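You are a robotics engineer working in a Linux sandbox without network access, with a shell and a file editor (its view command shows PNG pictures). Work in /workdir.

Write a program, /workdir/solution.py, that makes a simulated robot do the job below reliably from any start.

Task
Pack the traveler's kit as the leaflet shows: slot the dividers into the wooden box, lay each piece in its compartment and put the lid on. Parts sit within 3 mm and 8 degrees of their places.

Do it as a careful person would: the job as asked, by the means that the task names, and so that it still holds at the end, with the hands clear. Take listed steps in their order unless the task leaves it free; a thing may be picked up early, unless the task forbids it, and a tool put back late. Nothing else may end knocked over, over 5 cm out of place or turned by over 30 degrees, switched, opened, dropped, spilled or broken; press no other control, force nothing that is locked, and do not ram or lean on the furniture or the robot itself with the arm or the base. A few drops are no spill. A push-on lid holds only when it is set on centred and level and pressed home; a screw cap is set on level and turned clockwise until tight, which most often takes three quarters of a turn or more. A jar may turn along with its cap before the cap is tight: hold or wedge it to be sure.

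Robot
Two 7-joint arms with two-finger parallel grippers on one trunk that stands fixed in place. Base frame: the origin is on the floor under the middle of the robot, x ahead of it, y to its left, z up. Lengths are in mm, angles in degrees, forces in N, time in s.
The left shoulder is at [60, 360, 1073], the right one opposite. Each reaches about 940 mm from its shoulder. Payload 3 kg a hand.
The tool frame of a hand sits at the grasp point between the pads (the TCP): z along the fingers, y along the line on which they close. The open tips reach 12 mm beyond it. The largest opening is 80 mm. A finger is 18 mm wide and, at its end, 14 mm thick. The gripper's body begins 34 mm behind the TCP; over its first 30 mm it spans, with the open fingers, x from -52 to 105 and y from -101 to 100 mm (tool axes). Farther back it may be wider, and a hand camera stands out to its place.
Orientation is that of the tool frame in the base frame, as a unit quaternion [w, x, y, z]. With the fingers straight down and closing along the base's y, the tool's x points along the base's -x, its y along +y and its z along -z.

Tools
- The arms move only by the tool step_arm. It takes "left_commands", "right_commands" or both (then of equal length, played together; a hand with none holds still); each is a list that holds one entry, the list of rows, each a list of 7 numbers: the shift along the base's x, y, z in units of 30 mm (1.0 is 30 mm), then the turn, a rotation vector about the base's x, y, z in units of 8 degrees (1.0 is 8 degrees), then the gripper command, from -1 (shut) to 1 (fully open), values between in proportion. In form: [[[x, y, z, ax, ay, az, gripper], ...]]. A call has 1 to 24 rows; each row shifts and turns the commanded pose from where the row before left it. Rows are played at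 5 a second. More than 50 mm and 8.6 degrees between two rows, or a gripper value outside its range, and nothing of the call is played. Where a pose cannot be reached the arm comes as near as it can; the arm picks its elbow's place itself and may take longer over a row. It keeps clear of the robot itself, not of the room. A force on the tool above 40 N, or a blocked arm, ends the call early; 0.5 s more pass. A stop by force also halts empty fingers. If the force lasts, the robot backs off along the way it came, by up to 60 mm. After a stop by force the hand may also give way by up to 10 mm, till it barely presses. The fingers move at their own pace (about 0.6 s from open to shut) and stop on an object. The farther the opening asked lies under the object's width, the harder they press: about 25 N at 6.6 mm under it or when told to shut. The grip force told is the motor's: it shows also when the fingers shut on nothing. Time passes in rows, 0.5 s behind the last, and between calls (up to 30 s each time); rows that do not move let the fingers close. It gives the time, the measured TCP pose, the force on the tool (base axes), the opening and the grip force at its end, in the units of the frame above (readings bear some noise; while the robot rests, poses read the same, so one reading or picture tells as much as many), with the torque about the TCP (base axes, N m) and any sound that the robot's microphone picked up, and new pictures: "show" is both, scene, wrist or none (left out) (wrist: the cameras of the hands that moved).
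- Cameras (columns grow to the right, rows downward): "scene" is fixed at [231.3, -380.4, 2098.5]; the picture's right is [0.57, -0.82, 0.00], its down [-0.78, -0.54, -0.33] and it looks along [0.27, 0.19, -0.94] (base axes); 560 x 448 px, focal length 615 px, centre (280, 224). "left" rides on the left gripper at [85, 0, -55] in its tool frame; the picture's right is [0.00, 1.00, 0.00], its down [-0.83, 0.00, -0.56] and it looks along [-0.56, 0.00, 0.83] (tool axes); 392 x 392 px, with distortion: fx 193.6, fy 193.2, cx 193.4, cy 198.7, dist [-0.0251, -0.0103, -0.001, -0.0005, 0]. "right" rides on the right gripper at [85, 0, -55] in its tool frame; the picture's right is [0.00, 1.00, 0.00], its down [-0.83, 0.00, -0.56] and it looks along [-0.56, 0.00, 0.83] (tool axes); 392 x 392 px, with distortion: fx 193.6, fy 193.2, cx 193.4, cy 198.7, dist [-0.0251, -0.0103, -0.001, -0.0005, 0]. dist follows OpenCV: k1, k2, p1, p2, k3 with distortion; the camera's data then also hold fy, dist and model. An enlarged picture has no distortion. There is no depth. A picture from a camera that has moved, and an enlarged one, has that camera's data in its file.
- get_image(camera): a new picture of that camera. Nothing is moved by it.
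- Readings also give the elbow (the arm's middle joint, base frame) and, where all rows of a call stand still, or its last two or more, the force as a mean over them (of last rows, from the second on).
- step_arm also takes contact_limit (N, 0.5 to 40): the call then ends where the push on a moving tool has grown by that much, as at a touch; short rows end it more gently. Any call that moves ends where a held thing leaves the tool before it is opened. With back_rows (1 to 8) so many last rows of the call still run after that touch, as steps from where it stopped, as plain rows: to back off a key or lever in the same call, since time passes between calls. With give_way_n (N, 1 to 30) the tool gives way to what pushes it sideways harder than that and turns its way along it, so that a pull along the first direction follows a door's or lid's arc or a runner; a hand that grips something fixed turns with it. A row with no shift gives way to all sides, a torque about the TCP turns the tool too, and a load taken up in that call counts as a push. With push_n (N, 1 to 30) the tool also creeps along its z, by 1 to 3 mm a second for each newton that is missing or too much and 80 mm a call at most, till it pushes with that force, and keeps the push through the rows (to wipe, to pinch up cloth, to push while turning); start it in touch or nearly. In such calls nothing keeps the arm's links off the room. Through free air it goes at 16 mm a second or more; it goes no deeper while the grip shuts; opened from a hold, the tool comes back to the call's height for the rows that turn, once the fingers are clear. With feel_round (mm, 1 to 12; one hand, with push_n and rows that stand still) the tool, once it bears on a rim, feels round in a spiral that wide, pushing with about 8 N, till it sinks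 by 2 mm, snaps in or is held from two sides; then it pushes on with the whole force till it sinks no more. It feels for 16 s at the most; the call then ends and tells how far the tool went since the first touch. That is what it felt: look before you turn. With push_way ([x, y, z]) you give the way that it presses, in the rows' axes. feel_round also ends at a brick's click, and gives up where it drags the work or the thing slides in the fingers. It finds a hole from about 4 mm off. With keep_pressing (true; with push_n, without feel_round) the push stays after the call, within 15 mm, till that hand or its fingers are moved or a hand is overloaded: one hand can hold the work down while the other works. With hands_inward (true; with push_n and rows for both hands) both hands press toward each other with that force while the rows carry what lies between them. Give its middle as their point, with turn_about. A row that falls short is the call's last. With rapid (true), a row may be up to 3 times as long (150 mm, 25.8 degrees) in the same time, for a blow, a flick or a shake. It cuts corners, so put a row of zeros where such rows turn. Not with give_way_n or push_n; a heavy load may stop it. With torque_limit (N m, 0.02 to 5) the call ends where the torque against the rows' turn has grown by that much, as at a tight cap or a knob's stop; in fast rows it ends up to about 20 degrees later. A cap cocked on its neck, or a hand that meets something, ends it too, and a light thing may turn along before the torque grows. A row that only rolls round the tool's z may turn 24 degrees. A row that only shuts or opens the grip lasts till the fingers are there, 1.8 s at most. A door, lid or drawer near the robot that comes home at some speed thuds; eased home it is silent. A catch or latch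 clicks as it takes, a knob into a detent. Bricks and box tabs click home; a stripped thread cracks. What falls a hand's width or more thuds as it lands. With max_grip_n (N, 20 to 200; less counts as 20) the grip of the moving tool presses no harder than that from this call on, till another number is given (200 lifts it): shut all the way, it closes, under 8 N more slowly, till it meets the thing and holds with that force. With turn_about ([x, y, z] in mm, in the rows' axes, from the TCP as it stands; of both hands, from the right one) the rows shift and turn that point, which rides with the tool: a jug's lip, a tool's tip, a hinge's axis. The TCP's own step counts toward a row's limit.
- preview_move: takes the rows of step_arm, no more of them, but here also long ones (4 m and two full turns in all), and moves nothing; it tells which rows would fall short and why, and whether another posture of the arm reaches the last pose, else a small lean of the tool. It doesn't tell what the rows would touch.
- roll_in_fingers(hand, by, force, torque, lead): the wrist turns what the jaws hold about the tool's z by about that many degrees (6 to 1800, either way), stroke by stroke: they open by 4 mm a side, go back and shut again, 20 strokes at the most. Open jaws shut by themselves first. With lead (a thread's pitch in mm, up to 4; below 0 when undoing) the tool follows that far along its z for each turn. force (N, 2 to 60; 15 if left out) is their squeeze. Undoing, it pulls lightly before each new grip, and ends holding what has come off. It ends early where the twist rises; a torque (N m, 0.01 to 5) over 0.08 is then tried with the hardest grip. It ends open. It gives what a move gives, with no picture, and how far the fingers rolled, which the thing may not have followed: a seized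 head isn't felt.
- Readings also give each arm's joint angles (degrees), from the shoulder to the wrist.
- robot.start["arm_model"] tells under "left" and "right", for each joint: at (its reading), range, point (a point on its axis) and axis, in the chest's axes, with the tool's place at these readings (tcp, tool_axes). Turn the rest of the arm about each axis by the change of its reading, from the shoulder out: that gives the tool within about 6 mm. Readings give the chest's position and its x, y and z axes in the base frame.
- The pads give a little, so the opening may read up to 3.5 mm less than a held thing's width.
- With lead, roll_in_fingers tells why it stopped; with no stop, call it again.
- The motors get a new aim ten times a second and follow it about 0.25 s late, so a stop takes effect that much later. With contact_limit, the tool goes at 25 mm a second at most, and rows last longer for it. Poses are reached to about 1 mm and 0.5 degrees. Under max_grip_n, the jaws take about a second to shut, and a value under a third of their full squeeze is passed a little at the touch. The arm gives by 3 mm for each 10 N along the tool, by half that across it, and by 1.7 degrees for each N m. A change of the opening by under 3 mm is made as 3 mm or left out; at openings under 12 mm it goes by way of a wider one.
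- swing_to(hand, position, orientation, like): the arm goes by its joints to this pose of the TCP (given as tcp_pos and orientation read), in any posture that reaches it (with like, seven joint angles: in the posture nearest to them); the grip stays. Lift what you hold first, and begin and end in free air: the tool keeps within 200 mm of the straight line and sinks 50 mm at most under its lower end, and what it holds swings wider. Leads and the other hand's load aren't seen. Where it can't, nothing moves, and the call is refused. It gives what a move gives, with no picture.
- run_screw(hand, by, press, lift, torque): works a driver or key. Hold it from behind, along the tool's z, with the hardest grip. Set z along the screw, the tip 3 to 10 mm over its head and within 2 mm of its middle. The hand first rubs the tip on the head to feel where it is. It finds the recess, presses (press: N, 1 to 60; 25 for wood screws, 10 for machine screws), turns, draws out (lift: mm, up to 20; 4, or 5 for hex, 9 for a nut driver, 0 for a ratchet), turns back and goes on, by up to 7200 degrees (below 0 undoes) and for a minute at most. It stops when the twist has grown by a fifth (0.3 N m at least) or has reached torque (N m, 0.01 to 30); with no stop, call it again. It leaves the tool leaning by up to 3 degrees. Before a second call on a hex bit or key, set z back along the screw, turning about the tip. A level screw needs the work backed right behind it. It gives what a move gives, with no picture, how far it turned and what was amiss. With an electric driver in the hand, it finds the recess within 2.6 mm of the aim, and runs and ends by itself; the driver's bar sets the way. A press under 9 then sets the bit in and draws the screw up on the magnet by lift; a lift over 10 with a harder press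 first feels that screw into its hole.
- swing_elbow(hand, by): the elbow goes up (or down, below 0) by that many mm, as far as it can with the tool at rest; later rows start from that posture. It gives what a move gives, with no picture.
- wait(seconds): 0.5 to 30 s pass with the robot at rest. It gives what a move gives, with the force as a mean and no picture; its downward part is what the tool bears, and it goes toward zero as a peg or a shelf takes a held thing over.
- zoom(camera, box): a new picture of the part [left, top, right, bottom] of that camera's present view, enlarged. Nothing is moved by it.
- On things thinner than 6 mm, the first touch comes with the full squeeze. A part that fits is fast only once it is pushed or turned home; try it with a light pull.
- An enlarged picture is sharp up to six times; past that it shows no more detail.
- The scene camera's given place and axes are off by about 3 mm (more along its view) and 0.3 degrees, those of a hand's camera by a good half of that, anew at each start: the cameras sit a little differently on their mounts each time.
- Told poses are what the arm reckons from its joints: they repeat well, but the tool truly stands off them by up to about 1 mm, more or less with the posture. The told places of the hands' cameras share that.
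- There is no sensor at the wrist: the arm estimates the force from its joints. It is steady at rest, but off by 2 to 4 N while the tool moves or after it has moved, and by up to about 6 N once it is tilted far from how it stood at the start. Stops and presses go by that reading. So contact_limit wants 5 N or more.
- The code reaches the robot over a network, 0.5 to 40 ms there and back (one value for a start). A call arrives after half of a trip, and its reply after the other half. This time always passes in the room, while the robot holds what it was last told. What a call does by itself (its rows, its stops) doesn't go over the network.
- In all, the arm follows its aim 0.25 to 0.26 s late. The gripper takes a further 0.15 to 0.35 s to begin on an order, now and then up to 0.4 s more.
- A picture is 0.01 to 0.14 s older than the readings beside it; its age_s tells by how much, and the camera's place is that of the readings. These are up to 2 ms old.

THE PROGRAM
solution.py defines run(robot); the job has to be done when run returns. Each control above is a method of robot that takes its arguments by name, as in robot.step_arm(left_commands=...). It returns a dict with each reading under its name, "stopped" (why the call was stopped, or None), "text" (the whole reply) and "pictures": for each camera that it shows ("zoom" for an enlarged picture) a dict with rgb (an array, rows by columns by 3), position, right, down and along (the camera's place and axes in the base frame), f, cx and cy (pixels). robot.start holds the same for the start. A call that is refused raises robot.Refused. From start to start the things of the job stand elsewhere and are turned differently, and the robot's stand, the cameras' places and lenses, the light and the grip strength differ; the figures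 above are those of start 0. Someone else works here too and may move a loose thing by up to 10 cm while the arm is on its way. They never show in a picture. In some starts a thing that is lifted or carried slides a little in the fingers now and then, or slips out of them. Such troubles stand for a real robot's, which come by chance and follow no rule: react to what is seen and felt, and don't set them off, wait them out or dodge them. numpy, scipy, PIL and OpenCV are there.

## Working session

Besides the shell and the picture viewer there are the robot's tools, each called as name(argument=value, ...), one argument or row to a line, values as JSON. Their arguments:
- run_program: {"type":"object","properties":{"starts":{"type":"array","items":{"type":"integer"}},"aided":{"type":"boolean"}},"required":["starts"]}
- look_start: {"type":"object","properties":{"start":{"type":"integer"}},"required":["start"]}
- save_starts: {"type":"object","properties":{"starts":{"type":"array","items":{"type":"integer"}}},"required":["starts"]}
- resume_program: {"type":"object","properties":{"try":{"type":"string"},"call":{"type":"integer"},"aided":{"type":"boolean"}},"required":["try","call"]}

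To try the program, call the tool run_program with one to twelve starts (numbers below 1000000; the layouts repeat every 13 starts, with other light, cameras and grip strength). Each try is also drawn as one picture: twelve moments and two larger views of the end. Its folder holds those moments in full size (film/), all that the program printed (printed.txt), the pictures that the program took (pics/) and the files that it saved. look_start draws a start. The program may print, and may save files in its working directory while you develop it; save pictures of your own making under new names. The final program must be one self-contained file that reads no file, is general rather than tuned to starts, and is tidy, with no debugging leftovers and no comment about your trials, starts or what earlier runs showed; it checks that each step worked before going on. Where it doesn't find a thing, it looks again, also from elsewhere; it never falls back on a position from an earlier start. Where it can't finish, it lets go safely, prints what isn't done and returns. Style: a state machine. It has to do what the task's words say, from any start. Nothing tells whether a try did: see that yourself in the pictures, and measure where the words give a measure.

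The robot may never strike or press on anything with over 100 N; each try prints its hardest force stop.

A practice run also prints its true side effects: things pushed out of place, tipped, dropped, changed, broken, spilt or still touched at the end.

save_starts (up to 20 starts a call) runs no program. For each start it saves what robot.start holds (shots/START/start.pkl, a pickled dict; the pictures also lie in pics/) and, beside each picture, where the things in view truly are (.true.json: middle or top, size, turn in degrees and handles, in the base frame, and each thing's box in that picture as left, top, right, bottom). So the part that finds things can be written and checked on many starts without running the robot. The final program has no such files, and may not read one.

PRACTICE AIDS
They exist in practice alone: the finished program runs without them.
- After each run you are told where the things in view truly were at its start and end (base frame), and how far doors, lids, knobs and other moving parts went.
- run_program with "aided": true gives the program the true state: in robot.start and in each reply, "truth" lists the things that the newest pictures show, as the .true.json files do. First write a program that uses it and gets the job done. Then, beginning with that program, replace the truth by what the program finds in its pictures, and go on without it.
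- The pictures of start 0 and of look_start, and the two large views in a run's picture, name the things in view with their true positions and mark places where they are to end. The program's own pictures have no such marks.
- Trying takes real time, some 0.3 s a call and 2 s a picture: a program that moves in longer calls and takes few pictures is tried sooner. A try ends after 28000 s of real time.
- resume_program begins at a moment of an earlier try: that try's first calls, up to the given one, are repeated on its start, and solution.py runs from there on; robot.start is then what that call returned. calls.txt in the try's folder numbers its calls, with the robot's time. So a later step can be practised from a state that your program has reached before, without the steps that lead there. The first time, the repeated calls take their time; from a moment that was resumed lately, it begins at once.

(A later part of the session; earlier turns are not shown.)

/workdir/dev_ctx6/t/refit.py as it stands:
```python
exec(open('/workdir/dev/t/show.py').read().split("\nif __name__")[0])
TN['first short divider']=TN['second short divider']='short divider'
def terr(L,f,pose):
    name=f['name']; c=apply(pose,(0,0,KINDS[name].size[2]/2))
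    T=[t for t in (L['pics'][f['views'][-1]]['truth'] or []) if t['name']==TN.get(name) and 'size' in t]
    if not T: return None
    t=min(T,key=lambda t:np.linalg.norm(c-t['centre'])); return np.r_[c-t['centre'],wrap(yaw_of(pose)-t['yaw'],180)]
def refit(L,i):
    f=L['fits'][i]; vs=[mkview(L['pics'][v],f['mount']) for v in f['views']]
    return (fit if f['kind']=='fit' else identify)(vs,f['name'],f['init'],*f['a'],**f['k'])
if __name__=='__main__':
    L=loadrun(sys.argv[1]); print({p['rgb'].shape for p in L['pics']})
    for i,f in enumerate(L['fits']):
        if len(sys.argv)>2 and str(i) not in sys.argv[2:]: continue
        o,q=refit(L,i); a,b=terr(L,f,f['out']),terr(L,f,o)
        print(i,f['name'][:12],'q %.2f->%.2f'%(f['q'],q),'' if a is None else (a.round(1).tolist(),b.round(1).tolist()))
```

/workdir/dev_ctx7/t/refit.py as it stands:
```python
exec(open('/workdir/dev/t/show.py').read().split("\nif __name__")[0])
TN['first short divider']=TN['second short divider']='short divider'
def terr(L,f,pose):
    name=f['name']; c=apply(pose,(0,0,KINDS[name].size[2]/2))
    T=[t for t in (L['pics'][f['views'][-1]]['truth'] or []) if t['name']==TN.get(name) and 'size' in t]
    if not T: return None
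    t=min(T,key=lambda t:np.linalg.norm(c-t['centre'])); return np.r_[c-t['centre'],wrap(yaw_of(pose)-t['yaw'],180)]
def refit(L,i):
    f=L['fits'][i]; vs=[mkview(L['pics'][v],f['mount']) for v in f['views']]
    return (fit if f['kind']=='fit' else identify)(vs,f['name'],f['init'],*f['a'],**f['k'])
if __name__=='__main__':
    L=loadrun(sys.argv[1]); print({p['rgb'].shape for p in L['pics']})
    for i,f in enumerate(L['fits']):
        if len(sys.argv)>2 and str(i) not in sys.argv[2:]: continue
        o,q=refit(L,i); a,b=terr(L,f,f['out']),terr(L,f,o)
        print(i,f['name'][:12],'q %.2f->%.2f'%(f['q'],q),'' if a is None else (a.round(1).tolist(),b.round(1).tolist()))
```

run_program(
  starts=[66,68,69,70,71,72,73,74],
  aided=true,
)

```text
start 66: the program ran to its end; ended at 888 s after 704 calls; force stops 0; side effects: none; picture: runs/032_start66/film.png
truly, at the start (base frame, mm): keepsake box middle [795.0, -131.0, 760.0], turned -92.0 degrees; long divider middle [671.0, 136.0, 755.0], turned -79.0 degrees; short divider middle [605.0, 123.0, 755.0], turned -79.0 degrees; short divider middle [638.0, 130.0, 755.0], turned -79.0 degrees; bee seal tin middle [896.0, -335.0, 748.0], turned 111.0 degrees; tree seal tin middle [833.0, -459.0, 748.0], turned 161.0 degrees; teal washi tape middle [913.0, -122.0, 747.0], turned 162.0 degrees; postage stamp box middle [613.0, -37.0, 748.0], turned -133.0 degrees; pink ticket bundle middle [627.0, -424.0, 748.0], turned 36.0 degrees; manila tag bundle middle [781.0, -364.0, 747.0], turned -44.0 degrees; red washi tape middle [600.0, -257.0, 747.0], turned -128.0 degrees; little brass key middle [671.0, -240.0, 753.0], turned -73.0 degrees; keepsake box lid middle [824.0, 148.0, 756.0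], turned -105.0 degrees; key rest middle [670.0, -239.0, 745.0], turned -73.0 degrees; divider rest middle [638.0, 130.0, 746.0], turned -79.0 degrees; teal box inner wall middle [735.0, 327.0, 741.0], turned to -0.0 degrees (shut 90.0, open 0.0)
truly, at the end (base frame, mm): keepsake box middle [708.0, -136.0, 760.0], turned -49.0 degrees; long divider middle [708.0, -137.0, 756.0], turned -49.0 degrees; short divider middle [723.0, -154.0, 756.0], turned -139.0 degrees; short divider middle [678.0, -103.0, 756.0], turned -138.0 degrees; bee seal tin middle [681.0, -53.0, 753.0], turned -48.0 degrees; teal washi tape middle [726.0, -106.0, 752.0], turned 113.0 degrees; postage stamp box middle [675.0, -151.0, 753.0], turned -49.0 degrees; manila tag bundle middle [728.0, -211.0, 752.0], turned -49.0 degrees; little brass key middle [729.0, -211.0, 762.0], turned -49.0 degrees; keepsake box lid middle [708.0, -137.0, 790.0], turned -49.0 degrees; key rest middle [654.0, -243.0, 745.0], turned -68.0 degrees; teal box left front ear middle [607.0, 387.0, 741.0], turned to -0.0 degrees (shut 90.0, open 0.0); teal box left side middle [606.0, 489.0, 741.0], turned to 0.0 degrees (shut 90.0, open 0.0); teal box left back ear middle [607.0, 590.0, 741.0], turned to 0.0 degrees (shut 90.0, open 0.0); teal box front wall middle [735.0, 387.0, 741.0], turned to -0.0 degrees (shut 90.0, open 0.0); teal box middle [735.0, 489.0, 741.0], turned 0.0 degrees
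truly, parts that move: teal box inner wall turns from 90 (shut) to 0 (open) degrees: -0 at the start, -0 to -0 on the way, -0 at the end; teal box left front ear turns from 90 (shut) to 0 (open) degrees: -0 at the start, -0 to -0 on the way, -0 at the end; teal box left side turns from 90 (shut) to 0 (open) degrees: 0 at the start, 0 to 0 on the way, 0 at the end; teal box wall top turns from 90 (shut) to 0 (open) degrees: -0 at the start, -0 to -0 on the way, -0 at the end; teal box left back ear turns from 90 (shut) to 0 (open) degrees: 0 at the start, 0 to 0 on the way, 0 at the end; teal box front wall turns from 90 (shut) to 0 (open) degrees: -0 at the start, -0 to -0 on the way, -0 at the end
454 Setback: the box is not where it was.
pics 143 cpu 38

start 68: the program ran to its end; ended at 804 s after 661 calls; force stops 0; side effects: none; picture: runs/032_start68/film.png
truly, at the start (base frame, mm): keepsake box middle [775.0, -130.0, 760.0], turned -90.0 degrees; long divider middle [667.0, 100.0, 755.0], turned -83.0 degrees; short divider middle [600.0, 92.0, 755.0], turned -83.0 degrees; short divider middle [634.0, 96.0, 755.0], turned -83.0 degrees; bee seal tin middle [902.0, -206.0, 748.0], turned -170.0 degrees; tree seal tin middle [643.0, -263.0, 748.0], turned -152.0 degrees; teal washi tape middle [916.0, -462.0, 747.0], turned -75.0 degrees; postage stamp box middle [790.0, -375.0, 748.0], turned -126.0 degrees; pink ticket bundle middle [647.0, -409.0, 748.0], turned -55.0 degrees; manila tag bundle middle [857.0, -303.0, 747.0], turned 94.0 degrees; red washi tape middle [778.0, -442.0, 747.0], turned 156.0 degrees; little brass key middle [605.0, -123.0, 753.0], turned -56.0 degrees; keepsake box lid middle [799.0, 139.0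, 756.0], turned -89.0 degrees; divider rest middle [634.0, 96.0, 746.0], turned -83.0 degrees; key rest middle [604.0, -123.0, 745.0], turned -56.0 degrees; teal box inner wall middle [735.0, 327.0, 741.0], turned to -0.0 degrees (shut 90.0, open 0.0)
truly, at the end (base frame, mm): keepsake box middle [752.0, -141.0, 760.0], turned -85.0 degrees; long divider middle [752.0, -141.0, 756.0], turned -85.0 degrees; short divider middle [748.0, -96.0, 756.0], turned -175.0 degrees; short divider middle [754.0, -165.0, 756.0], turned -175.0 degrees; bee seal tin middle [779.0, -59.0, 753.0], turned -86.0 degrees; tree seal tin middle [710.0, -65.0, 753.0], turned -85.0 degrees; teal washi tape middle [785.0, -128.0, 752.0], turned -161.0 degrees; postage stamp box middle [717.0, -133.0, 753.0], turned -85.0 degrees; manila tag bundle middle [723.0, -213.0, 752.0], turned -85.0 degrees; red washi tape middle [786.0, -128.0, 767.0], turned 71.0 degrees; little brass key middle [724.0, -213.0, 762.0], turned -85.0 degrees; keepsake box lid middle [752.0, -141.0, 790.0], turned -85.0 degrees; teal box left front ear middle [607.0, 387.0, 741.0], turned to -0.0 degrees (shut 90.0, open 0.0); teal box left side middle [606.0, 489.0, 741.0], turned to 0.0 degrees (shut 90.0, open 0.0); key rest middle [604.0, -123.0, 745.0], turned -56.0 degrees; teal box left back ear middle [607.0, 590.0, 741.0], turned to 0.0 degrees (shut 90.0, open 0.0)
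truly, parts that move: teal box inner wall turns from 90 (shut) to 0 (open) degrees: -0 at the start, -0 to -0 on the way, -0 at the end; teal box left front ear turns from 90 (shut) to 0 (open) degrees: -0 at the start, -0 to -0 on the way, -0 at the end; teal box left side turns from 90 (shut) to 0 (open) degrees: 0 at the start, 0 to 0 on the way, 0 at the end; teal box left back ear turns from 90 (shut) to 0 (open) degrees: 0 at the start, 0 to 0 on the way, 0 at the end; teal box wall top turns from 90 (shut) to 0 (open) degrees: -0 at the start, -0 to -0 on the way, -0 at the end
555 Setback: the held thing slipped out of the fingers.
pics 137 cpu 30

start 69: the program ran to its end; ended at 732 s after 619 calls; force stops 0; side effects: none; picture: runs/032_start69/film.png
truly, at the start (base frame, mm): keepsake box middle [740.0, -222.0, 760.0], turned -91.0 degrees; long divider middle [683.0, 70.0, 755.0], turned -88.0 degrees; short divider middle [615.0, 68.0, 755.0], turned -88.0 degrees; short divider middle [649.0, 69.0, 755.0], turned -88.0 degrees; bee seal tin middle [881.0, -251.0, 748.0], turned 26.0 degrees; tree seal tin middle [606.0, -402.0, 748.0], turned -94.0 degrees; teal washi tape middle [809.0, -517.0, 747.0], turned 174.0 degrees; postage stamp box middle [644.0, -583.0, 748.0], turned 174.0 degrees; pink ticket bundle middle [856.0, -423.0, 748.0], turned 136.0 degrees; manila tag bundle middle [683.0, -411.0, 747.0], turned 3.0 degrees; red washi tape middle [780.0, -452.0, 747.0], turned 159.0 degrees; little brass key middle [609.0, -237.0, 753.0], turned -112.0 degrees; keepsake box lid middle [823.0, 61.0, 756.0], turned -94.0 degrees; divider rest middle [649.0, 69.0, 746.0], turned -88.0 degrees; teal box inner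 wall middle [735.0, 227.0, 741.0], turned to -0.0 degrees (shut 90.0, open 0.0); teal box wall top middle [735.0, 257.0, 741.0], turned to -0.0 degrees (shut 90.0, open 0.0)
truly, at the end (base frame, mm): keepsake box middle [741.0, -222.0, 760.0], turned -91.0 degrees; long divider middle [741.0, -222.0, 756.0], turned -91.0 degrees; short divider middle [741.0, -246.0, 756.0], turned 179.0 degrees; short divider middle [741.0, -177.0, 756.0], turned 180.0 degrees; bee seal tin middle [776.0, -143.0, 753.0], turned -91.0 degrees; teal washi tape middle [776.0, -211.0, 752.0], turned 83.0 degrees; pink ticket bundle middle [776.0, -290.0, 753.0], turned -91.0 degrees; manila tag bundle middle [706.0, -290.0, 752.0], turned -90.0 degrees; red washi tape middle [775.0, -212.0, 767.0], turned -142.0 degrees; little brass key middle [707.0, -292.0, 762.0], turned -91.0 degrees; keepsake box lid middle [741.0, -222.0, 790.0], turned -90.0 degrees; key rest middle [609.0, -235.0, 745.0], turned -112.0 degrees; teal box left side middle [606.0, 389.0, 741.0], turned to 0.0 degrees (shut 90.0, open 0.0); teal box left back ear middle [607.0, 490.0, 741.0], turned to 0.0 degrees (shut 90.0, open 0.0); teal box left front ear middle [607.0, 287.0, 741.0], turned to -0.0 degrees (shut 90.0, open 0.0); teal box left lid wing middle [616.0, 593.0, 741.0], turned to 0.0 degrees (shut 90.0, open 0.0)
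truly, parts that move: teal box inner wall turns from 90 (shut) to 0 (open) degrees: -0 at the start, -0 to -0 on the way, -0 at the end; teal box wall top turns from 90 (shut) to 0 (open) degrees: -0 at the start, -0 to -0 on the way, -0 at the end; teal box left front ear turns from 90 (shut) to 0 (open) degrees: -0 at the start, -0 to -0 on the way, -0 at the end; teal box left side turns from 90 (shut) to 0 (open) degrees: 0 at the start, 0 to 0 on the way, 0 at the end; teal box left lid wing turns from 90 (shut) to 0 (open) degrees: 0 at the start, 0 to 0 on the way, 0 at the end; teal box left back ear turns from 90 (shut) to 0 (open) degrees: 0 at the start, 0 to 0 on the way, 0 at the end
222 Setback: the fingers found no bee tin.
pics 130 cpu 26

start 70: the program ran to its end; ended at 770 s after 639 calls; force stops 0; side effects: none; picture: runs/032_start70/film.png
truly, at the start (base frame, mm): keepsake box middle [750.0, -150.0, 760.0], turned -93.0 degrees; long divider middle [688.0, 114.0, 755.0], turned -78.0 degrees; short divider middle [621.0, 100.0, 755.0], turned -78.0 degrees; short divider middle [654.0, 107.0, 755.0], turned -78.0 degrees; bee seal tin middle [882.0, -303.0, 748.0], turned -91.0 degrees; tree seal tin middle [715.0, -486.0, 748.0], turned -117.0 degrees; teal washi tape middle [647.0, -407.0, 747.0], turned -81.0 degrees; postage stamp box middle [867.0, -479.0, 748.0], turned 154.0 degrees; pink ticket bundle middle [629.0, -330.0, 748.0], turned 179.0 degrees; manila tag bundle middle [741.0, -406.0, 747.0], turned 152.0 degrees; red washi tape middle [727.0, -328.0, 747.0], turned 53.0 degrees; little brass key middle [593.0, -64.0, 753.0], turned -63.0 degrees; keepsake box lid middle [820.0, 151.0,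 756.0], turned -90.0 degrees; divider rest middle [654.0, 107.0, 746.0], turned -78.0 degrees; teal box inner wall middle [735.0, 327.0, 741.0], turned to -0.0 degrees (shut 90.0, open 0.0); teal box wall top middle [735.0, 357.0, 741.0], turned to -0.0 degrees (shut 90.0, open 0.0)
truly, at the end (base frame, mm): keepsake box middle [754.0, -152.0, 760.0], turned -93.0 degrees; long divider middle [754.0, -151.0, 756.0], turned -93.0 degrees; short divider middle [753.0, -175.0, 756.0], turned 177.0 degrees; short divider middle [756.0, -107.0, 756.0], turned 177.0 degrees; bee seal tin middle [791.0, -75.0, 753.0], turned -93.0 degrees; red washi tape middle [789.0, -143.0, 767.0], turned -39.0 degrees; little brass key middle [717.0, -219.0, 762.0], turned -93.0 degrees; keepsake box lid middle [755.0, -152.0, 790.0], turned -93.0 degrees; teal box left front ear middle [607.0, 387.0, 741.0], turned to -0.0 degrees (shut 90.0, open 0.0); teal box left side middle [606.0, 489.0, 741.0], turned to 0.0 degrees (shut 90.0, open 0.0); teal box left back ear middle [607.0, 590.0, 741.0], turned to 0.0 degrees (shut 90.0, open 0.0); key rest middle [591.0, -63.0, 745.0], turned -63.0 degrees; teal box front wall middle [735.0, 387.0, 741.0], turned to -0.0 degrees (shut 90.0, open 0.0); teal box middle [735.0, 489.0, 741.0], turned 0.0 degrees; teal box wall top middle [735.0, 357.0, 741.0], turned to -0.0 degrees (shut 90.0, open 0.0); teal box inner wall middle [735.0, 327.0, 741.0], turned to -0.0 degrees (shut 90.0, open 0.0)
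truly, parts that move: teal box inner wall turns from 90 (shut) to 0 (open) degrees: -0 at the start, -0 to -0 on the way, -0 at the end; teal box wall top turns from 90 (shut) to 0 (open) degrees: -0 at the start, -0 to -0 on the way, -0 at the end; teal box left front ear turns from 90 (shut) to 0 (open) degrees: -0 at the start, -0 to -0 on the way, -0 at the end; teal box left side turns from 90 (shut) to 0 (open) degrees: 0 at the start, 0 to 0 on the way, 0 at the end; teal box left back ear turns from 90 (shut) to 0 (open) degrees: 0 at the start, 0 to 0 on the way, 0 at the end; teal box front wall turns from 90 (shut) to 0 (open) degrees: -0 at the start, -0 to -0 on the way, -0 at the end

pics 135 cpu 24

start 71: the program ran to its end; ended at 790 s after 645 calls; force stops 0; side effects: none; picture: runs/032_start71/film.png
truly, at the start (base frame, mm): keepsake box middle [779.0, -116.0, 760.0], turned -89.0 degrees; long divider middle [649.0, 148.0, 755.0], turned -95.0 degrees; short divider middle [581.0, 153.0, 755.0], turned -95.0 degrees; short divider middle [615.0, 150.0, 755.0], turned -95.0 degrees; bee seal tin middle [877.0, -448.0, 748.0], turned -18.0 degrees; tree seal tin middle [652.0, -458.0, 748.0], turned 31.0 degrees; teal washi tape middle [839.0, -312.0, 747.0], turned 142.0 degrees; postage stamp box middle [589.0, -70.0, 748.0], turned 90.0 degrees; pink ticket bundle middle [564.0, -194.0, 748.0], turned -109.0 degrees; manila tag bundle middle [763.0, -392.0, 747.0], turned 30.0 degrees; red washi tape middle [911.0, -113.0, 747.0], turned 125.0 degrees; little brass key middle [643.0, -159.0, 753.0], turned -80.0 degrees; keepsake box lid middle [805.0, 152.0, 756.0], turned -77.0 degrees; divider rest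 middle [615.0, 150.0, 746.0], turned -95.0 degrees; key rest middle [641.0, -158.0, 745.0], turned -80.0 degrees; teal box inner wall middle [735.0, 327.0, 741.0], turned to -0.0 degrees (shut 90.0, open 0.0)
truly, at the end (base frame, mm): keepsake box middle [749.0, -117.0, 760.0], turned -80.0 degrees; long divider middle [748.0, -117.0, 756.0], turned -80.0 degrees; short divider middle [741.0, -73.0, 756.0], turned -170.0 degrees; short divider middle [752.0, -141.0, 756.0], turned -170.0 degrees; bee seal tin middle [769.0, -34.0, 753.0], turned -81.0 degrees; teal washi tape middle [780.0, -101.0, 752.0], turned 62.0 degrees; postage stamp box middle [713.0, -114.0, 753.0], turned -80.0 degrees; pink ticket bundle middle [794.0, -180.0, 753.0], turned -80.0 degrees; manila tag bundle middle [727.0, -191.0, 752.0], turned -79.0 degrees; little brass key middle [727.0, -192.0, 762.0], turned -80.0 degrees; keepsake box lid middle [749.0, -116.0, 790.0], turned -80.0 degrees; teal box left front ear middle [607.0, 387.0, 741.0], turned to -0.0 degrees (shut 90.0, open 0.0); teal box left side middle [606.0, 489.0, 741.0], turned to 0.0 degrees (shut 90.0, open 0.0); key rest middle [641.0, -158.0, 745.0], turned -80.0 degrees; teal box left back ear middle [607.0, 590.0, 741.0], turned to 0.0 degrees (shut 90.0, open 0.0); teal box front wall middle [735.0, 387.0, 741.0], turned to -0.0 degrees (shut 90.0, open 0.0)
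truly, parts that move: teal box inner wall turns from 90 (shut) to 0 (open) degrees: -0 at the start, -0 to -0 on the way, -0 at the end; teal box left front ear turns from 90 (shut) to 0 (open) degrees: -0 at the start, -0 to -0 on the way, -0 at the end; teal box left side turns from 90 (shut) to 0 (open) degrees: 0 at the start, 0 to 0 on the way, 0 at the end; teal box left back ear turns from 90 (shut) to 0 (open) degrees: 0 at the start, 0 to 0 on the way, 0 at the end; teal box wall top turns from 90 (shut) to 0 (open) degrees: -0 at the start, -0 to -0 on the way, -0 at the end; teal box front wall turns from 90 (shut) to 0 (open) degrees: -0 at the start, -0 to -0 on the way, -0 at the end
300 bee  [1.5 1.5] -3
342 bee  [0.9 2.2] -2
pics 140 cpu 30

start 72: the program ran to its end; ended at 967 s after 763 calls; force stops 0; side effects: none; picture: runs/032_start72/film.png
truly, at the start (base frame, mm): keepsake box middle [782.0, -127.0, 760.0], turned -89.0 degrees; long divider middle [643.0, 134.0, 755.0], turned -95.0 degrees; short divider middle [575.0, 140.0, 755.0], turned -95.0 degrees; short divider middle [609.0, 137.0, 755.0], turned -95.0 degrees; bee seal tin middle [587.0, -448.0, 748.0], turned 6.0 degrees; tree seal tin middle [695.0, -289.0, 748.0], turned 170.0 degrees; teal washi tape middle [873.0, -305.0, 747.0], turned 47.0 degrees; postage stamp box middle [664.0, -152.0, 748.0], turned 18.0 degrees; pink ticket bundle middle [615.0, -364.0, 748.0], turned 23.0 degrees; manila tag bundle middle [720.0, -385.0, 747.0], turned -167.0 degrees; red washi tape middle [933.0, -458.0, 747.0], turned -34.0 degrees; little brass key middle [598.0, -66.0, 753.0], turned -65.0 degrees; keepsake box lid middle [792.0, 138.0, 756.0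], turned -83.0 degrees; divider rest middle [609.0, 137.0, 746.0], turned -95.0 degrees; key rest middle [597.0, -65.0, 745.0], turned -65.0 degrees; teal box inner wall middle [735.0, 327.0, 741.0], turned to -0.0 degrees (shut 90.0, open 0.0)
truly, at the end (base frame, mm): keepsake box middle [764.0, -127.0, 760.0], turned -74.0 degrees; long divider middle [763.0, -127.0, 756.0], turned -74.0 degrees; short divider middle [751.0, -84.0, 756.0], turned -164.0 degrees; short divider middle [770.0, -149.0, 756.0], turned -164.0 degrees; tree seal tin middle [708.0, -60.0, 753.0], turned -74.0 degrees; teal washi tape middle [794.0, -108.0, 752.0], turned -28.0 degrees; postage stamp box middle [727.0, -125.0, 753.0], turned -74.0 degrees; manila tag bundle middle [750.0, -202.0, 752.0], turned -74.0 degrees; red washi tape middle [793.0, -108.0, 767.0], turned -129.0 degrees; little brass key middle [751.0, -203.0, 762.0], turned -74.0 degrees; keepsake box lid middle [764.0, -127.0, 790.0], turned -74.0 degrees; teal box left front ear middle [607.0, 387.0, 741.0], turned to -0.0 degrees (shut 90.0, open 0.0); teal box left side middle [606.0, 489.0, 741.0], turned to 0.0 degrees (shut 90.0, open 0.0); teal box left back ear middle [607.0, 590.0, 741.0], turned to 0.0 degrees (shut 90.0, open 0.0); key rest middle [597.0, -65.0, 745.0], turned -65.0 degrees; teal box front wall middle [735.0, 387.0, 741.0], turned to -0.0 degrees (shut 90.0, open 0.0)
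truly, parts that move: teal box inner wall turns from 90 (shut) to 0 (open) degrees: -0 at the start, -0 to -0 on the way, -0 at the end; teal box left front ear turns from 90 (shut) to 0 (open) degrees: -0 at the start, -0 to -0 on the way, -0 at the end; teal box left side turns from 90 (shut) to 0 (open) degrees: 0 at the start, 0 to 0 on the way, 0 at the end; teal box left back ear turns from 90 (shut) to 0 (open) degrees: 0 at the start, 0 to 0 on the way, 0 at the end; teal box wall top turns from 90 (shut) to 0 (open) degrees: -0 at the start, -0 to -0 on the way, -0 at the end; teal box front wall turns from 90 (shut) to 0 (open) degrees: -0 at the start, -0 to -0 on the way, -0 at the end
330 Setback: the bee tin has moved in the fingers.
403 Setback: the bee tin has moved in the fingers.
551 Setback: the held thing slipped out of the fingers.
pics 150 cpu 34

start 73: the program ran to its end; ended at 921 s after 736 calls; force stops 0; side effects: none; picture: runs/032_start73/film.png
truly, at the start (base frame, mm): keepsake box middle [813.0, -147.0, 760.0], turned -80.0 degrees; long divider middle [665.0, 130.0, 755.0], turned -90.0 degrees; short divider middle [597.0, 129.0, 755.0], turned -90.0 degrees; short divider middle [631.0, 129.0, 755.0], turned -90.0 degrees; bee seal tin middle [715.0, -478.0, 748.0], turned -172.0 degrees; tree seal tin middle [795.0, -369.0, 748.0], turned 5.0 degrees; teal washi tape middle [791.0, -434.0, 747.0], turned -143.0 degrees; postage stamp box middle [655.0, -57.0, 748.0], turned 104.0 degrees; pink ticket bundle middle [605.0, -291.0, 748.0], turned -173.0 degrees; manila tag bundle middle [930.0, -338.0, 747.0], turned 133.0 degrees; red washi tape middle [855.0, -444.0, 747.0], turned 23.0 degrees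; little brass key middle [618.0, -169.0, 753.0], turned -98.0 degrees; keepsake box lid middle [805.0, 127.0, 756.0], turned -94.0 degrees; divider rest middle [631.0, 129.0, 746.0], turned -90.0 degrees; key rest middle [617.0, -168.0, 745.0], turned -98.0 degrees; teal box left front ear middle [607.0, 387.0, 741.0], turned to -0.0 degrees (shut 90.0, open 0.0)
truly, at the end (base frame, mm): keepsake box middle [766.0, -135.0, 760.0], turned -85.0 degrees; long divider middle [765.0, -135.0, 756.0], turned -85.0 degrees; short divider middle [768.0, -158.0, 756.0], turned -175.0 degrees; short divider middle [761.0, -90.0, 756.0], turned -175.0 degrees; tree seal tin middle [723.0, -59.0, 753.0], turned -85.0 degrees; teal washi tape middle [799.0, -122.0, 752.0], turned 131.0 degrees; postage stamp box middle [730.0, -127.0, 753.0], turned -84.0 degrees; pink ticket bundle middle [806.0, -200.0, 753.0], turned -85.0 degrees; manila tag bundle middle [738.0, -207.0, 752.0], turned -85.0 degrees; red washi tape middle [799.0, -121.0, 767.0], turned -62.0 degrees; little brass key middle [738.0, -207.0, 762.0], turned -85.0 degrees; keepsake box lid middle [765.0, -135.0, 790.0], turned -85.0 degrees; key rest middle [617.0, -168.0, 745.0], turned -98.0 degrees; teal box left front ear middle [607.0, 387.0, 741.0], turned to -0.0 degrees (shut 90.0, open 0.0); teal box left side middle [606.0, 489.0, 741.0], turned to 0.0 degrees (shut 90.0, open 0.0); teal box left back ear middle [607.0, 590.0, 741.0], turned to 0.0 degrees (shut 90.0, open 0.0)
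truly, parts that move: teal box left front ear turns from 90 (shut) to 0 (open) degrees: -0 at the start, -0 to -0 on the way, -0 at the end; teal box left side turns from 90 (shut) to 0 (open) degrees: 0 at the start, 0 to 0 on the way, 0 at the end; teal box left back ear turns from 90 (shut) to 0 (open) degrees: 0 at the start, 0 to 0 on the way, 0 at the end; teal box inner wall turns from 90 (shut) to 0 (open) degrees: -0 at the start, -0 to -0 on the way, -0 at the end; teal box wall top turns from 90 (shut) to 0 (open) degrees: -0 at the start, -0 to -0 on the way, -0 at the end
341 Setback: the fingers found no tree tin.
397 Setback: the tree tin has moved in the fingers.
pics 147 cpu 33

start 74: the program ran to its end; ended at 752 s after 606 calls; force stops 0; side effects: none; picture: runs/032_start74/film.png
truly, at the start (base frame, mm): keepsake box middle [778.0, -140.0, 760.0], turned 78.0 degrees; long divider middle [670.0, 150.0, 755.0], turned -97.0 degrees; short divider middle [602.0, 159.0, 755.0], turned -97.0 degrees; short divider middle [636.0, 155.0, 755.0], turned -97.0 degrees; bee seal tin middle [915.0, -200.0, 748.0], turned 169.0 degrees; tree seal tin middle [600.0, -487.0, 748.0], turned 44.0 degrees; teal washi tape middle [673.0, -336.0, 747.0], turned -7.0 degrees; postage stamp box middle [802.0, -320.0, 748.0], turned 177.0 degrees; pink ticket bundle middle [592.0, -380.0, 748.0], turned 179.0 degrees; manila tag bundle middle [900.0, -484.0, 747.0], turned -163.0 degrees; red washi tape middle [711.0, -440.0, 747.0], turned 116.0 degrees; little brass key middle [587.0, -82.0, 753.0], turned -78.0 degrees; keepsake box lid middle [805.0, 138.0, 756.0], turned -91.0 degrees; divider rest middle [636.0, 155.0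, 746.0], turned -97.0 degrees; key rest middle [586.0, -81.0, 745.0], turned -78.0 degrees; teal box left front ear middle [607.0, 387.0, 741.0], turned to -0.0 degrees (shut 90.0, open 0.0)
truly, at the end (base frame, mm): keepsake box middle [747.0, -119.0, 760.0], turned 97.0 degrees; long divider middle [747.0, -119.0, 756.0], turned 97.0 degrees; short divider middle [753.0, -164.0, 756.0], turned -173.0 degrees; short divider middle [744.0, -95.0, 756.0], turned -173.0 degrees; bee seal tin middle [722.0, -201.0, 753.0], turned 97.0 degrees; teal washi tape middle [714.0, -133.0, 752.0], turned 90.0 degrees; postage stamp box middle [782.0, -126.0, 753.0], turned 97.0 degrees; manila tag bundle middle [772.0, -47.0, 752.0], turned 98.0 degrees; little brass key middle [771.0, -45.0, 762.0], turned 97.0 degrees; keepsake box lid middle [747.0, -119.0, 790.0], turned -83.0 degrees; teal box left front ear middle [607.0, 387.0, 741.0], turned to -0.0 degrees (shut 90.0, open 0.0); teal box left side middle [606.0, 489.0, 741.0], turned to 0.0 degrees (shut 90.0, open 0.0); teal box left back ear middle [607.0, 590.0, 741.0], turned to 0.0 degrees (shut 90.0, open 0.0); key rest middle [586.0, -81.0, 745.0], turned -78.0 degrees; teal box front wall middle [735.0, 387.0, 741.0], turned to -0.0 degrees (shut 90.0, open 0.0); teal box middle [735.0, 489.0, 741.0], turned 0.0 degrees
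truly, parts that move: teal box left front ear turns from 90 (shut) to 0 (open) degrees: -0 at the start, -0 to -0 on the way, -0 at the end; teal box left side turns from 90 (shut) to 0 (open) degrees: 0 at the start, 0 to 0 on the way, 0 at the end; teal box left back ear turns from 90 (shut) to 0 (open) degrees: 0 at the start, 0 to 0 on the way, 0 at the end; teal box inner wall turns from 90 (shut) to 0 (open) degrees: -0 at the start, -0 to -0 on the way, -0 at the end; teal box wall top turns from 90 (shut) to 0 (open) degrees: -0 at the start, -0 to -0 on the way, -0 at the end; teal box front wall turns from 90 (shut) to 0 (open) degrees: -0 at the start, -0 to -0 on the way, -0 at the end

pics 126 cpu 24
```

```bash
cd /workdir && ls && ls dev dev/t && wc -l dev/p*.py && python3 dev/t/ev.py 032 2>&1 | tail -120
```

```text
dev
dev_ctx3
dev_ctx4
dev_ctx5
dev_ctx6
dev_ctx7
pics
runs
shots
solution.py
start0
view
dev:
build.sh
d2.pkl
d3.pkl
d4.pkl
dbg.py
e1.py
e2.py
e3.py
e4.py
e5.py
e6.py
inj1.py
layouts.py
mont.py
p0.py
p1.py
p2.py
p3.py
p4.py
p5.py
p5_old.txt
t
x0.py
x1.py
x2.py
x3.py
x4.py

dev/t:
bend.py
bias.py
box.py
boxreg.py
col.py
dims.py
dims2.py
dims3.py
dims4.py
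dims5.py
dragmc.py
ed.py
ev.py
heldturn.py
heldturn2.py
heldturn3.py
key.py
key2.py
key3.py
key4.py
leaf.py
lg.sh
lib.py
near.py
path.py
pieceerr.py
plan.py
planall.sh
pv.py
q.py
q6.py
q7.py
qs.py
qs2.py
qs3.py
refit.py
reg.py
rum.py
seal.py
seal2.py
shapes.py
shapes2.py
show.py
simplan.py
surv.py
svreg.py
track.py
wall.py
wid.py
wr.py
  105 dev/p0.py
  162 dev/p1.py
  409 dev/p2.py
  462 dev/p3.py
  187 dev/p4.py
  667 dev/p5.py
 1992 total
32_start66 bee  -0.4,0.7>-1.0,0.6 T-0.6,0.1/0 | tree 0.5,-0.4>0.2,-1.3 T1.1,-1.8/0 | teal 0.1,-0.1 T-0.2,0.2 | stam -0.2,0.1>-0.5,0.3 T-0.0,-0.2/0 | pink -0.6,0.0>-0.7,0.0 T-0.3,-0.4/0 | mani 0.8,0.5>0.9,0.4 T0.5,-0.1/0 | red  0.5,0.5>0.5,0.5 T0.5,-0.4 | key 0.6,0.3 T1.1,0.7/0
32_start68 bee  -0.2,-0.1>-0.2,-0.2 T0.1,-0.7/0 | tree -0.1,-0.6>-0.1,-0.7 T0.2,-1.0/0 | teal 0.0,-0.3 T-0.6,-0.4 | stam -0.3,0.2>-0.3,0.4 T-0.4,0.3/0 | pink -0.7,-0.6>-0.6,-0.6 T-1.0,-1.0/0 | mani 0.5,0.2>0.6,0.2 T0.3,-0.5/0 | red  0.0,0.2>0.0,0.2 T0.3,-0.5 | key -0.5,0.3 T0.4,0.5/0
32_start69 bee  -0.6,0.6>-0.5,0.6 T0.1,-0.5/0 | tree 0.6,0.3>0.6,0.7 T0.9,0.5/0 | teal -0.4,-0.1 T0.0,-0.6 | stam -0.2,0.3>-0.2,0.7 T-0.1,0.4/0 | pink -0.5,1.0>-0.5,1.1 T-0.4,1.3/0 | mani -0.0,0.7>0.1,0.7 T-0.6,0.4/0 | red  0.1,0.1>0.1,0.1 T0.1,-0.6 | key 0.8,-0.0 T1.4,1.4/0
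32_start70 bee  0.3,-0.6>0.2,-0.9 T1.8,-1.3/0 | tree 1.3,-1.2>-0.7,-0.9 T0.1,-0.4/0 | teal -1.0,-0.6 T-1.2,-0.0 | stam -0.3,-0.0>-0.3,-0.3 T0.2,-0.0/0 | pink -0.4,-0.1>-0.3,-0.3 T0.4,-1.0/0 | mani 0.3,0.5>0.4,0.4 T0.8,-0.1/0 | red  -0.1,0.8>-0.1,0.8 T0.8,0.1 | key -0.2,0.6 T0.7,0.9/0
32_start71 bee  1.5,1.5>1.2,0.8 T1.4,0.6/-1 | tree 0.1,0.7>0.1,0.5 T0.4,0.8/0 | teal 0.1,-0.2 T0.4,-0.2 | stam 1.0,0.0>1.0,0.0 T1.2,-0.4/0 | pink 0.7,0.0>0.7,-0.2 T1.0,-0.2/0 | mani 0.0,0.5>0.2,0.5 T0.2,0.9/0 | red  0.7,0.1>0.6,0.1 T0.3,-0.2 | key 0.0,-0.0 T1.2,0.7/0
32_start72 bee  -0.4,1.3>-0.8,1.4 T-0.0,0.0/-1 | tree -0.3,-0.0>-0.3,-0.3 T0.5,-1.0/0 | teal 1.0,0.1 T1.6,-0.7 | stam -0.7,-0.0>-0.8,0.1 T-0.8,-0.8/0 | pink 1.0,-0.1>1.0,0.0 T1.2,-0.6/0 | mani 0.3,0.4>0.3,0.4 T0.2,0.0/0 | red  0.2,-0.3>0.2,-0.3 T1.3,-1.6 | key 0.3,0.0 T1.4,0.7/0
32_start73 bee  -1.3,0.4>-1.3,0.2 T-0.7,-0.1/0 | tree -0.2,-0.9>-0.1,-0.7 T-0.1,-1.5/0 | teal 0.6,-0.6 T0.5,-0.5 | stam -0.4,0.1>-0.5,0.4 T-0.6,0.4/0 | pink 0.2,-0.1>0.1,-0.0 T-0.6,0.6/0 | mani 0.4,0.8>0.4,0.8 T0.3,1.2/0 | red  -0.3,0.2>-0.3,0.2 T-0.5,-0.4 | key -0.5,0.1 T0.3,1.2/0
32_start74 bee  1.0,0.5>1.1,0.4 T1.3,0.7/0 | tree -0.4,0.1>-0.4,-0.3 T-0.4,0.2/0 | teal 0.5,0.3 T0.8,0.0 | stam -0.6,0.1>-0.6,0.5 T-0.9,0.7/0 | pink -0.0,-0.1>-0.0,-0.2 T-0.1,0.1/0 | mani -0.3,0.4>-0.2,0.4 T-0.8,0.5/0 | red  0.4,0.2>0.4,0.2 T-0.2,0.1 | key 0.4,-0.0 T1.3,1.2/0
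```

```bash
cd /workdir && cat dev/build.sh && cat dev/p0.py dev/p1.py
```

```text
#!/bin/bash
# usage: build.sh [final | dbg [experiment.py]]
cd /workdir/dev
if [ "$1" = final ]; then cat p[0-9].py > ../solution.py; else cat p[0-9].py dbg.py $2 > ../solution.py; fi
python3 -c "import ast;ast.parse(open('/workdir/solution.py').read())" && wc -l ../solution.py
"""Packs the traveler's kit: dividers into the box, each piece into its compartment, lid on.

Lengths are in mm and angles in degrees. A pose is a 4 x 4 matrix in the base frame; a thing's
own frame lies in the middle of its underside, with x along its length.
"""
import copy
import itertools
from collections import Counter
from dataclasses import dataclass

import cv2
import numpy as np
from scipy.spatial.transform import Rotation

TABLE = 740.0
UP = np.array([0.0, 0.0, 1.0])


# --------------------------------------------------------------------------------- geometry

def frame(position=(0, 0, 0), yaw=0.0, pitch=0.0, roll=0.0):
    pose = np.eye(4)
    pose[:3, :3] = Rotation.from_euler("ZYX", [yaw, pitch, roll], degrees=True).as_matrix()
    pose[:3, 3] = position
    return pose


def shifted(pose, by):
    """The pose moved along the base's axes."""
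    pose = pose.copy()
    pose[:3, 3] += by
    return pose


def apply(pose, points):
    return np.asarray(points, float) @ pose[:3, :3].T + pose[:3, 3]


def inverse(pose):
    return np.linalg.inv(pose)


def yaw_of(pose):
    return float(np.degrees(np.arctan2(pose[1, 0], pose[0, 0])))


def laid_on(z, pose):
    """The pose made level, at that height."""
    return frame((*pose[:2, 3], z), yaw_of(pose))


def same_way(pose, other):
    """The pose, turned end for end if it then points more like the other."""
    return pose @ frame(yaw=180 * (pose[:3, 0] @ other[:3, 0] < 0))


def lean_of(pose):
    return float(np.degrees(np.arccos(np.clip(abs(pose[2, 2]), 0, 1))))


def wrap(angle, period=360.0):
    return (angle + period / 2) % period - period / 2


def heading(angle):
    angle = np.radians(angle)
    return np.stack([np.cos(angle), np.sin(angle), 0 * angle], -1)


def rotation_vector(matrix):
    return Rotation.from_matrix(matrix).as_rotvec(degrees=True)


def turn_from(start, end):
    """The rotation vector, in the base's axes, that leads from one pose to the other."""
    return rotation_vector(end[:3, :3] @ start[:3, :3].T)


def rotation_matrix(vector):
    return Rotation.from_rotvec(vector, degrees=True).as_matrix()


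def unit(vectors):
    return vectors / np.maximum(np.linalg.norm(vectors, axis=-1, keepdims=True), 1e-9)


def grid(*axes):
    return np.stack(np.meshgrid(*axes, indexing="ij"), -1).reshape(-1, len(axes)).astype(float)


def span(low, high, step):
    return np.linspace(low, high, int(np.ceil(abs(high - low) / step)) + 1)


def oblong(length, width, x=0.0, y=0.0):
    return np.array([[-1, -1], [1, -1], [1, 1], [-1, 1]]) * [length / 2, width / 2] + [x, y]


def disc(diameter, x=0.0, y=0.0):
    return heading(np.arange(0, 360, 7.5))[:, :2] * diameter / 2 + [x, y]


def at_height(outline, z):
    return np.column_stack([outline, np.full(len(outline), float(z))])


# ------------------------------------------------------------------------------- the things

def rim(outline, z, step, side=1, face=1):
    """Edge points round an outline, as rows of point, tangent and the normals of the two faces there.

    side is 1 for an outer wall and -1 for an inner one; face is 1 for a top edge and -1 for a foot.
    """
    legs = np.roll(outline, -1, axis=0) - outline
    ends = np.concatenate([[0], np.cumsum(np.linalg.norm(legs, axis=1))])
    if len(outline) == 4:
        way = np.concatenate([np.linspace(a, b, 2 * max(int((b - a) / step), 4) + 1)[1::2]
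                              for a, b in zip(ends, ends[1:])])
    else:
        way = np.arange(step / 2, ends[-1], step)
    leg = np.searchsorted(ends, way) - 1
    tangents = unit(legs[leg])
    points = outline[leg] + tangents * (way - ends[leg])[:, None]
    return np.hstack([at_height(points, z), at_height(tangents, 0),
                      at_height(side * tangents[:, ::-1] * [1, -1], 0), at_height(0 * points, face)])


def prism(outline, height, step):
    """The edges of a body that stands on this outline."""
    edges = [rim(outline, height, step), rim(outline, 0, 2 * step, face=-1)]
    if len(outline) == 4:
        edges += [[[x, y, z, *UP, np.sign(x), 0, 0, 0, np.sign(y), 0]]
                  for x, y in outline for z in np.linspace(2, height - 2, 6)]
    return np.vstack(edges)


def block(length, width, top, x=0.0, y=0.0, bottom=0.0):
    return x, y, length, width, bottom, top


@dataclass
class Kind:
    """What a thing looks like.

    patches: (outline, colour, weight) in the plane at the height face; each is painted over those before.
    turn: the turn after which the patches repeat, 0 for a round thing.
    marks: lines of points across a detail that tells one end from the other.
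    golden: whether it glints, so that its edges are told by their yellow alone.
    """
    size: tuple
    edges: np.ndarray
    face: float
    patches: list
    turn: float = 180.0
    round: bool = False
    blocks: list = None
    marks: list = ()
    golden: bool = False

    def __post_init__(self):
        self.blocks = self.blocks or [block(*self.size)]

    def outline(self, margin=0.0):
        length, width = self.size[0] + 2 * margin, self.size[1] + 2 * margin
        return disc(length) if self.round else oblong(length, width)


def flat_piece(size, colour, edges=(), patches=(), marks=()):
    outline = oblong(*size[:2])
    return Kind(size, np.vstack([prism(outline, size[2], 1.5), *edges]), size[2],
                [(oblong(size[0] + 18, size[1] + 18), colour, -1), (outline, colour, 1), *patches], marks=marks)


def tape(colour):
    edges = np.vstack([prism(disc(35.2), 15, 1.2), rim(disc(25), 15, 1.2, side=-1)])
    patches = [(disc(52), colour, -1), (disc(35), colour, 1.2), (disc(22), colour, -0.4)]
    return Kind((35, 35, 15), edges, 15, patches, turn=0, round=True)


SEAL = np.interp(np.arange(360), np.arange(0, 360, 6), [  # a wax seal's radius, degree by degree
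    174, 174, 173, 170, 168, 166, 165, 164, 164, 164, 164, 164, 163, 162, 161, 161, 161, 162, 163, 166,
    168, 170, 171, 171, 169, 167, 163, 160, 157, 155, 156, 162, 170, 177, 179, 174, 169, 166, 164, 164,
    164, 164, 165, 166, 167, 168, 167, 167, 165, 163, 160, 158, 157, 157, 158, 161, 164, 168, 171, 173], period=360) / 10


def tin(colour):
    seal = heading(np.arange(0, 360, 6))[:, :2] * SEAL[::6, None]
    edges = np.vstack([prism(disc(39.7), 12.5, 1.5), rim(seal, 14, 0.8)])
    return Kind((40, 40, 16), edges, 14, [(disc(50), colour, -1.3), (disc(32), colour, 1)], turn=0, round=True)


def divider(length, notches=()):
    patches = [(oblong(length + 14, 20), "wood", -1), (oblong(length, 5), "wood", 1)]
    return Kind((length, 3, 22), prism(oblong(length, 3), 22, 1.5), 22, patches,
                marks=[grid(span(x - 5, x + 5, 0.4), [0], [22]) for x in notches])


def key():
    bow = disc(1) * [15.4, 18] + [30.1, 0]
    hole = disc(1)[::-1] * [9.2, 12.2] + [30.1, 0]
    shaft, bit = rim(oblong(49, 3.9, -13.4), 2.2, 1.2), rim(oblong(6.8, 5.8, -31.1, -4.9), 4, 1)
    edges = np.vstack([shaft[shaft[:, 6] < 0.5], bit[bit[:, 7] < 0.5], rim(bow, 2.2, 1), rim(hole, 2.2, 1)])
    patches = [(oblong(92, 30), "wood", -1), (oblong(76, 5), "wood", 1), (bow, "wood", 1), (hole, "wood", -1)]
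    return Kind((76, 18, 4.5), edges, 2.2, patches, turn=360, golden=True,
                blocks=[block(76, 5, 4.5), block(16, 19, 4, 30.1), block(8, 7, 4.5, -31, -5)])


FLOOR, RIB_TOP, RIM, LIP = 5.0, 26.0, 40.0, 6.0
CROSS_SLOTS = (-45.0, 24.0)
WALLS = [block(237, 6, RIM, 0, 70.5), block(237, 6, RIM, 0, -70.5),
         block(6, 147, RIM, 115.5), block(6, 147, RIM, -115.5)]
RIBS = [block(12, 5, RIB_TOP, x, y) for x in CROSS_SLOTS for y in (-65, 65)]
RIBS += [block(5, 12, RIB_TOP, x) for x in (-110, 110)]
KNOB, KNOB_TOP = 22.0, 32.0

KINDS = {
    "box": Kind((237, 147, RIM),
                np.vstack([rim(oblong(237, 147), RIM, 4), rim(oblong(225, 135), RIM, 4, side=-1),
                           rim(oblong(225, 135), FLOOR, 7, side=-1, face=-1), rim(oblong(237, 147), 0, 7, face=-1)]),
                20, [(oblong(275, 185), "red", -1), (oblong(222, 132), "red", 1.4)],
                blocks=[*WALLS, *RIBS, block(237, 147, FLOOR)],
                marks=[grid(span(x - 8, x + 8, 0.5), [y], [RIB_TOP]) for x in CROSS_SLOTS for y in (-64.5, 64.5)]),
    "lid": Kind((237, 147, 11), np.vstack([rim(oblong(237, 147), 11, 4), rim(oblong(214, 124), 11, 4)]),
                11, [(oblong(262, 172), "wood", -0.5), (oblong(237, 147), "wood", 1), (oblong(214, 124), "wood", -0.5),
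                     (oblong(214, 124), "white", 0.5)],
                blocks=[block(237, 147, 11), block(KNOB, KNOB, KNOB_TOP)]),
    "divider rest": Kind((110, 100, 12),
                         np.vstack([rim(oblong(110, 100), 4, 3), rim(oblong(12, 100, -40), 12, 3),
                                    rim(oblong(12, 100, 40), 12, 3)]),
                         8, [(oblong(140, 130), "wood", -1), (oblong(110, 100), "wood", 1.2)],
                         blocks=[block(110, 100, 4), block(12, 100, 12, -40), block(12, 100, 12, 40)]),
    "key rest": Kind((70, 32, 11),
                     np.vstack([rim(oblong(70, 32), 3, 2), rim(oblong(8, 31, -27), 11, 2), rim(oblong(8, 31, 27), 11, 2)]),
                     7, [(oblong(92, 52), "wood", -1), (oblong(70, 32), "wood", 1)],
                     blocks=[block(70, 32, 3), block(8, 32, 11, -27), block(8, 32, 11, 27)]),
    "long divider": divider(224, CROSS_SLOTS),
    "first short divider": divider(134),
    "second short divider": divider(134),
    "bee tin": tin("wood"),
    "tree tin": tin("green"),
    "teal tape": tape("teal"),
    "stamp box": flat_piece((46, 33, 15.7), "blue", [rim(oblong(19.1, 25.1, x), 16, 2) for x in (-10.6, 10.6)],
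                            [(oblong(39, 24), "blue", -0.3)]),
    "pink tickets": flat_piece((63.6, 31.6, 16), "pink", marks=[grid([x], span(-8, 8, 0.4), [16]) for x in (-24, -23)]),
    "manila tags": flat_piece((70, 35, 14.7), "yellow", marks=[grid([-27], span(-7, 7, 0.4), [15])]),
    "red tape": tape("red"),
    "key": key(),
}

PLACES = {  # in the box's frame, in the leaflet's order
    "long divider": frame((0, 0, FLOOR)),
    "first short divider": frame((CROSS_SLOTS[0], 0, FLOOR), 90),
    "second short divider": frame((CROSS_SLOTS[1], 0, FLOOR), 90),
    "bee tin": frame((-79.5, 34.5, FLOOR)),
    "tree tin": frame((-79.5, -34.5, FLOOR)),
    "teal tape": frame((-10.5, 34.5, FLOOR)),
    "stamp box": frame((-10.5, -34.5, FLOOR)),
    "pink tickets": frame((69, 34.5, FLOOR)),
    "manila tags": frame((69, -34.5, FLOOR)),
    "red tape": frame((-10.5, 34.5, FLOOR + 15)),
    "key": frame((69, -34.5, FLOOR + 14.7)),
    "lid": frame((0, 0, RIM - LIP)),
}
DIVIDERS = list(PLACES)[:3]
PIECES = list(PLACES)[3:-1]
LIES_ON = {"red tape": "teal tape", "key": "manila tags"}
```

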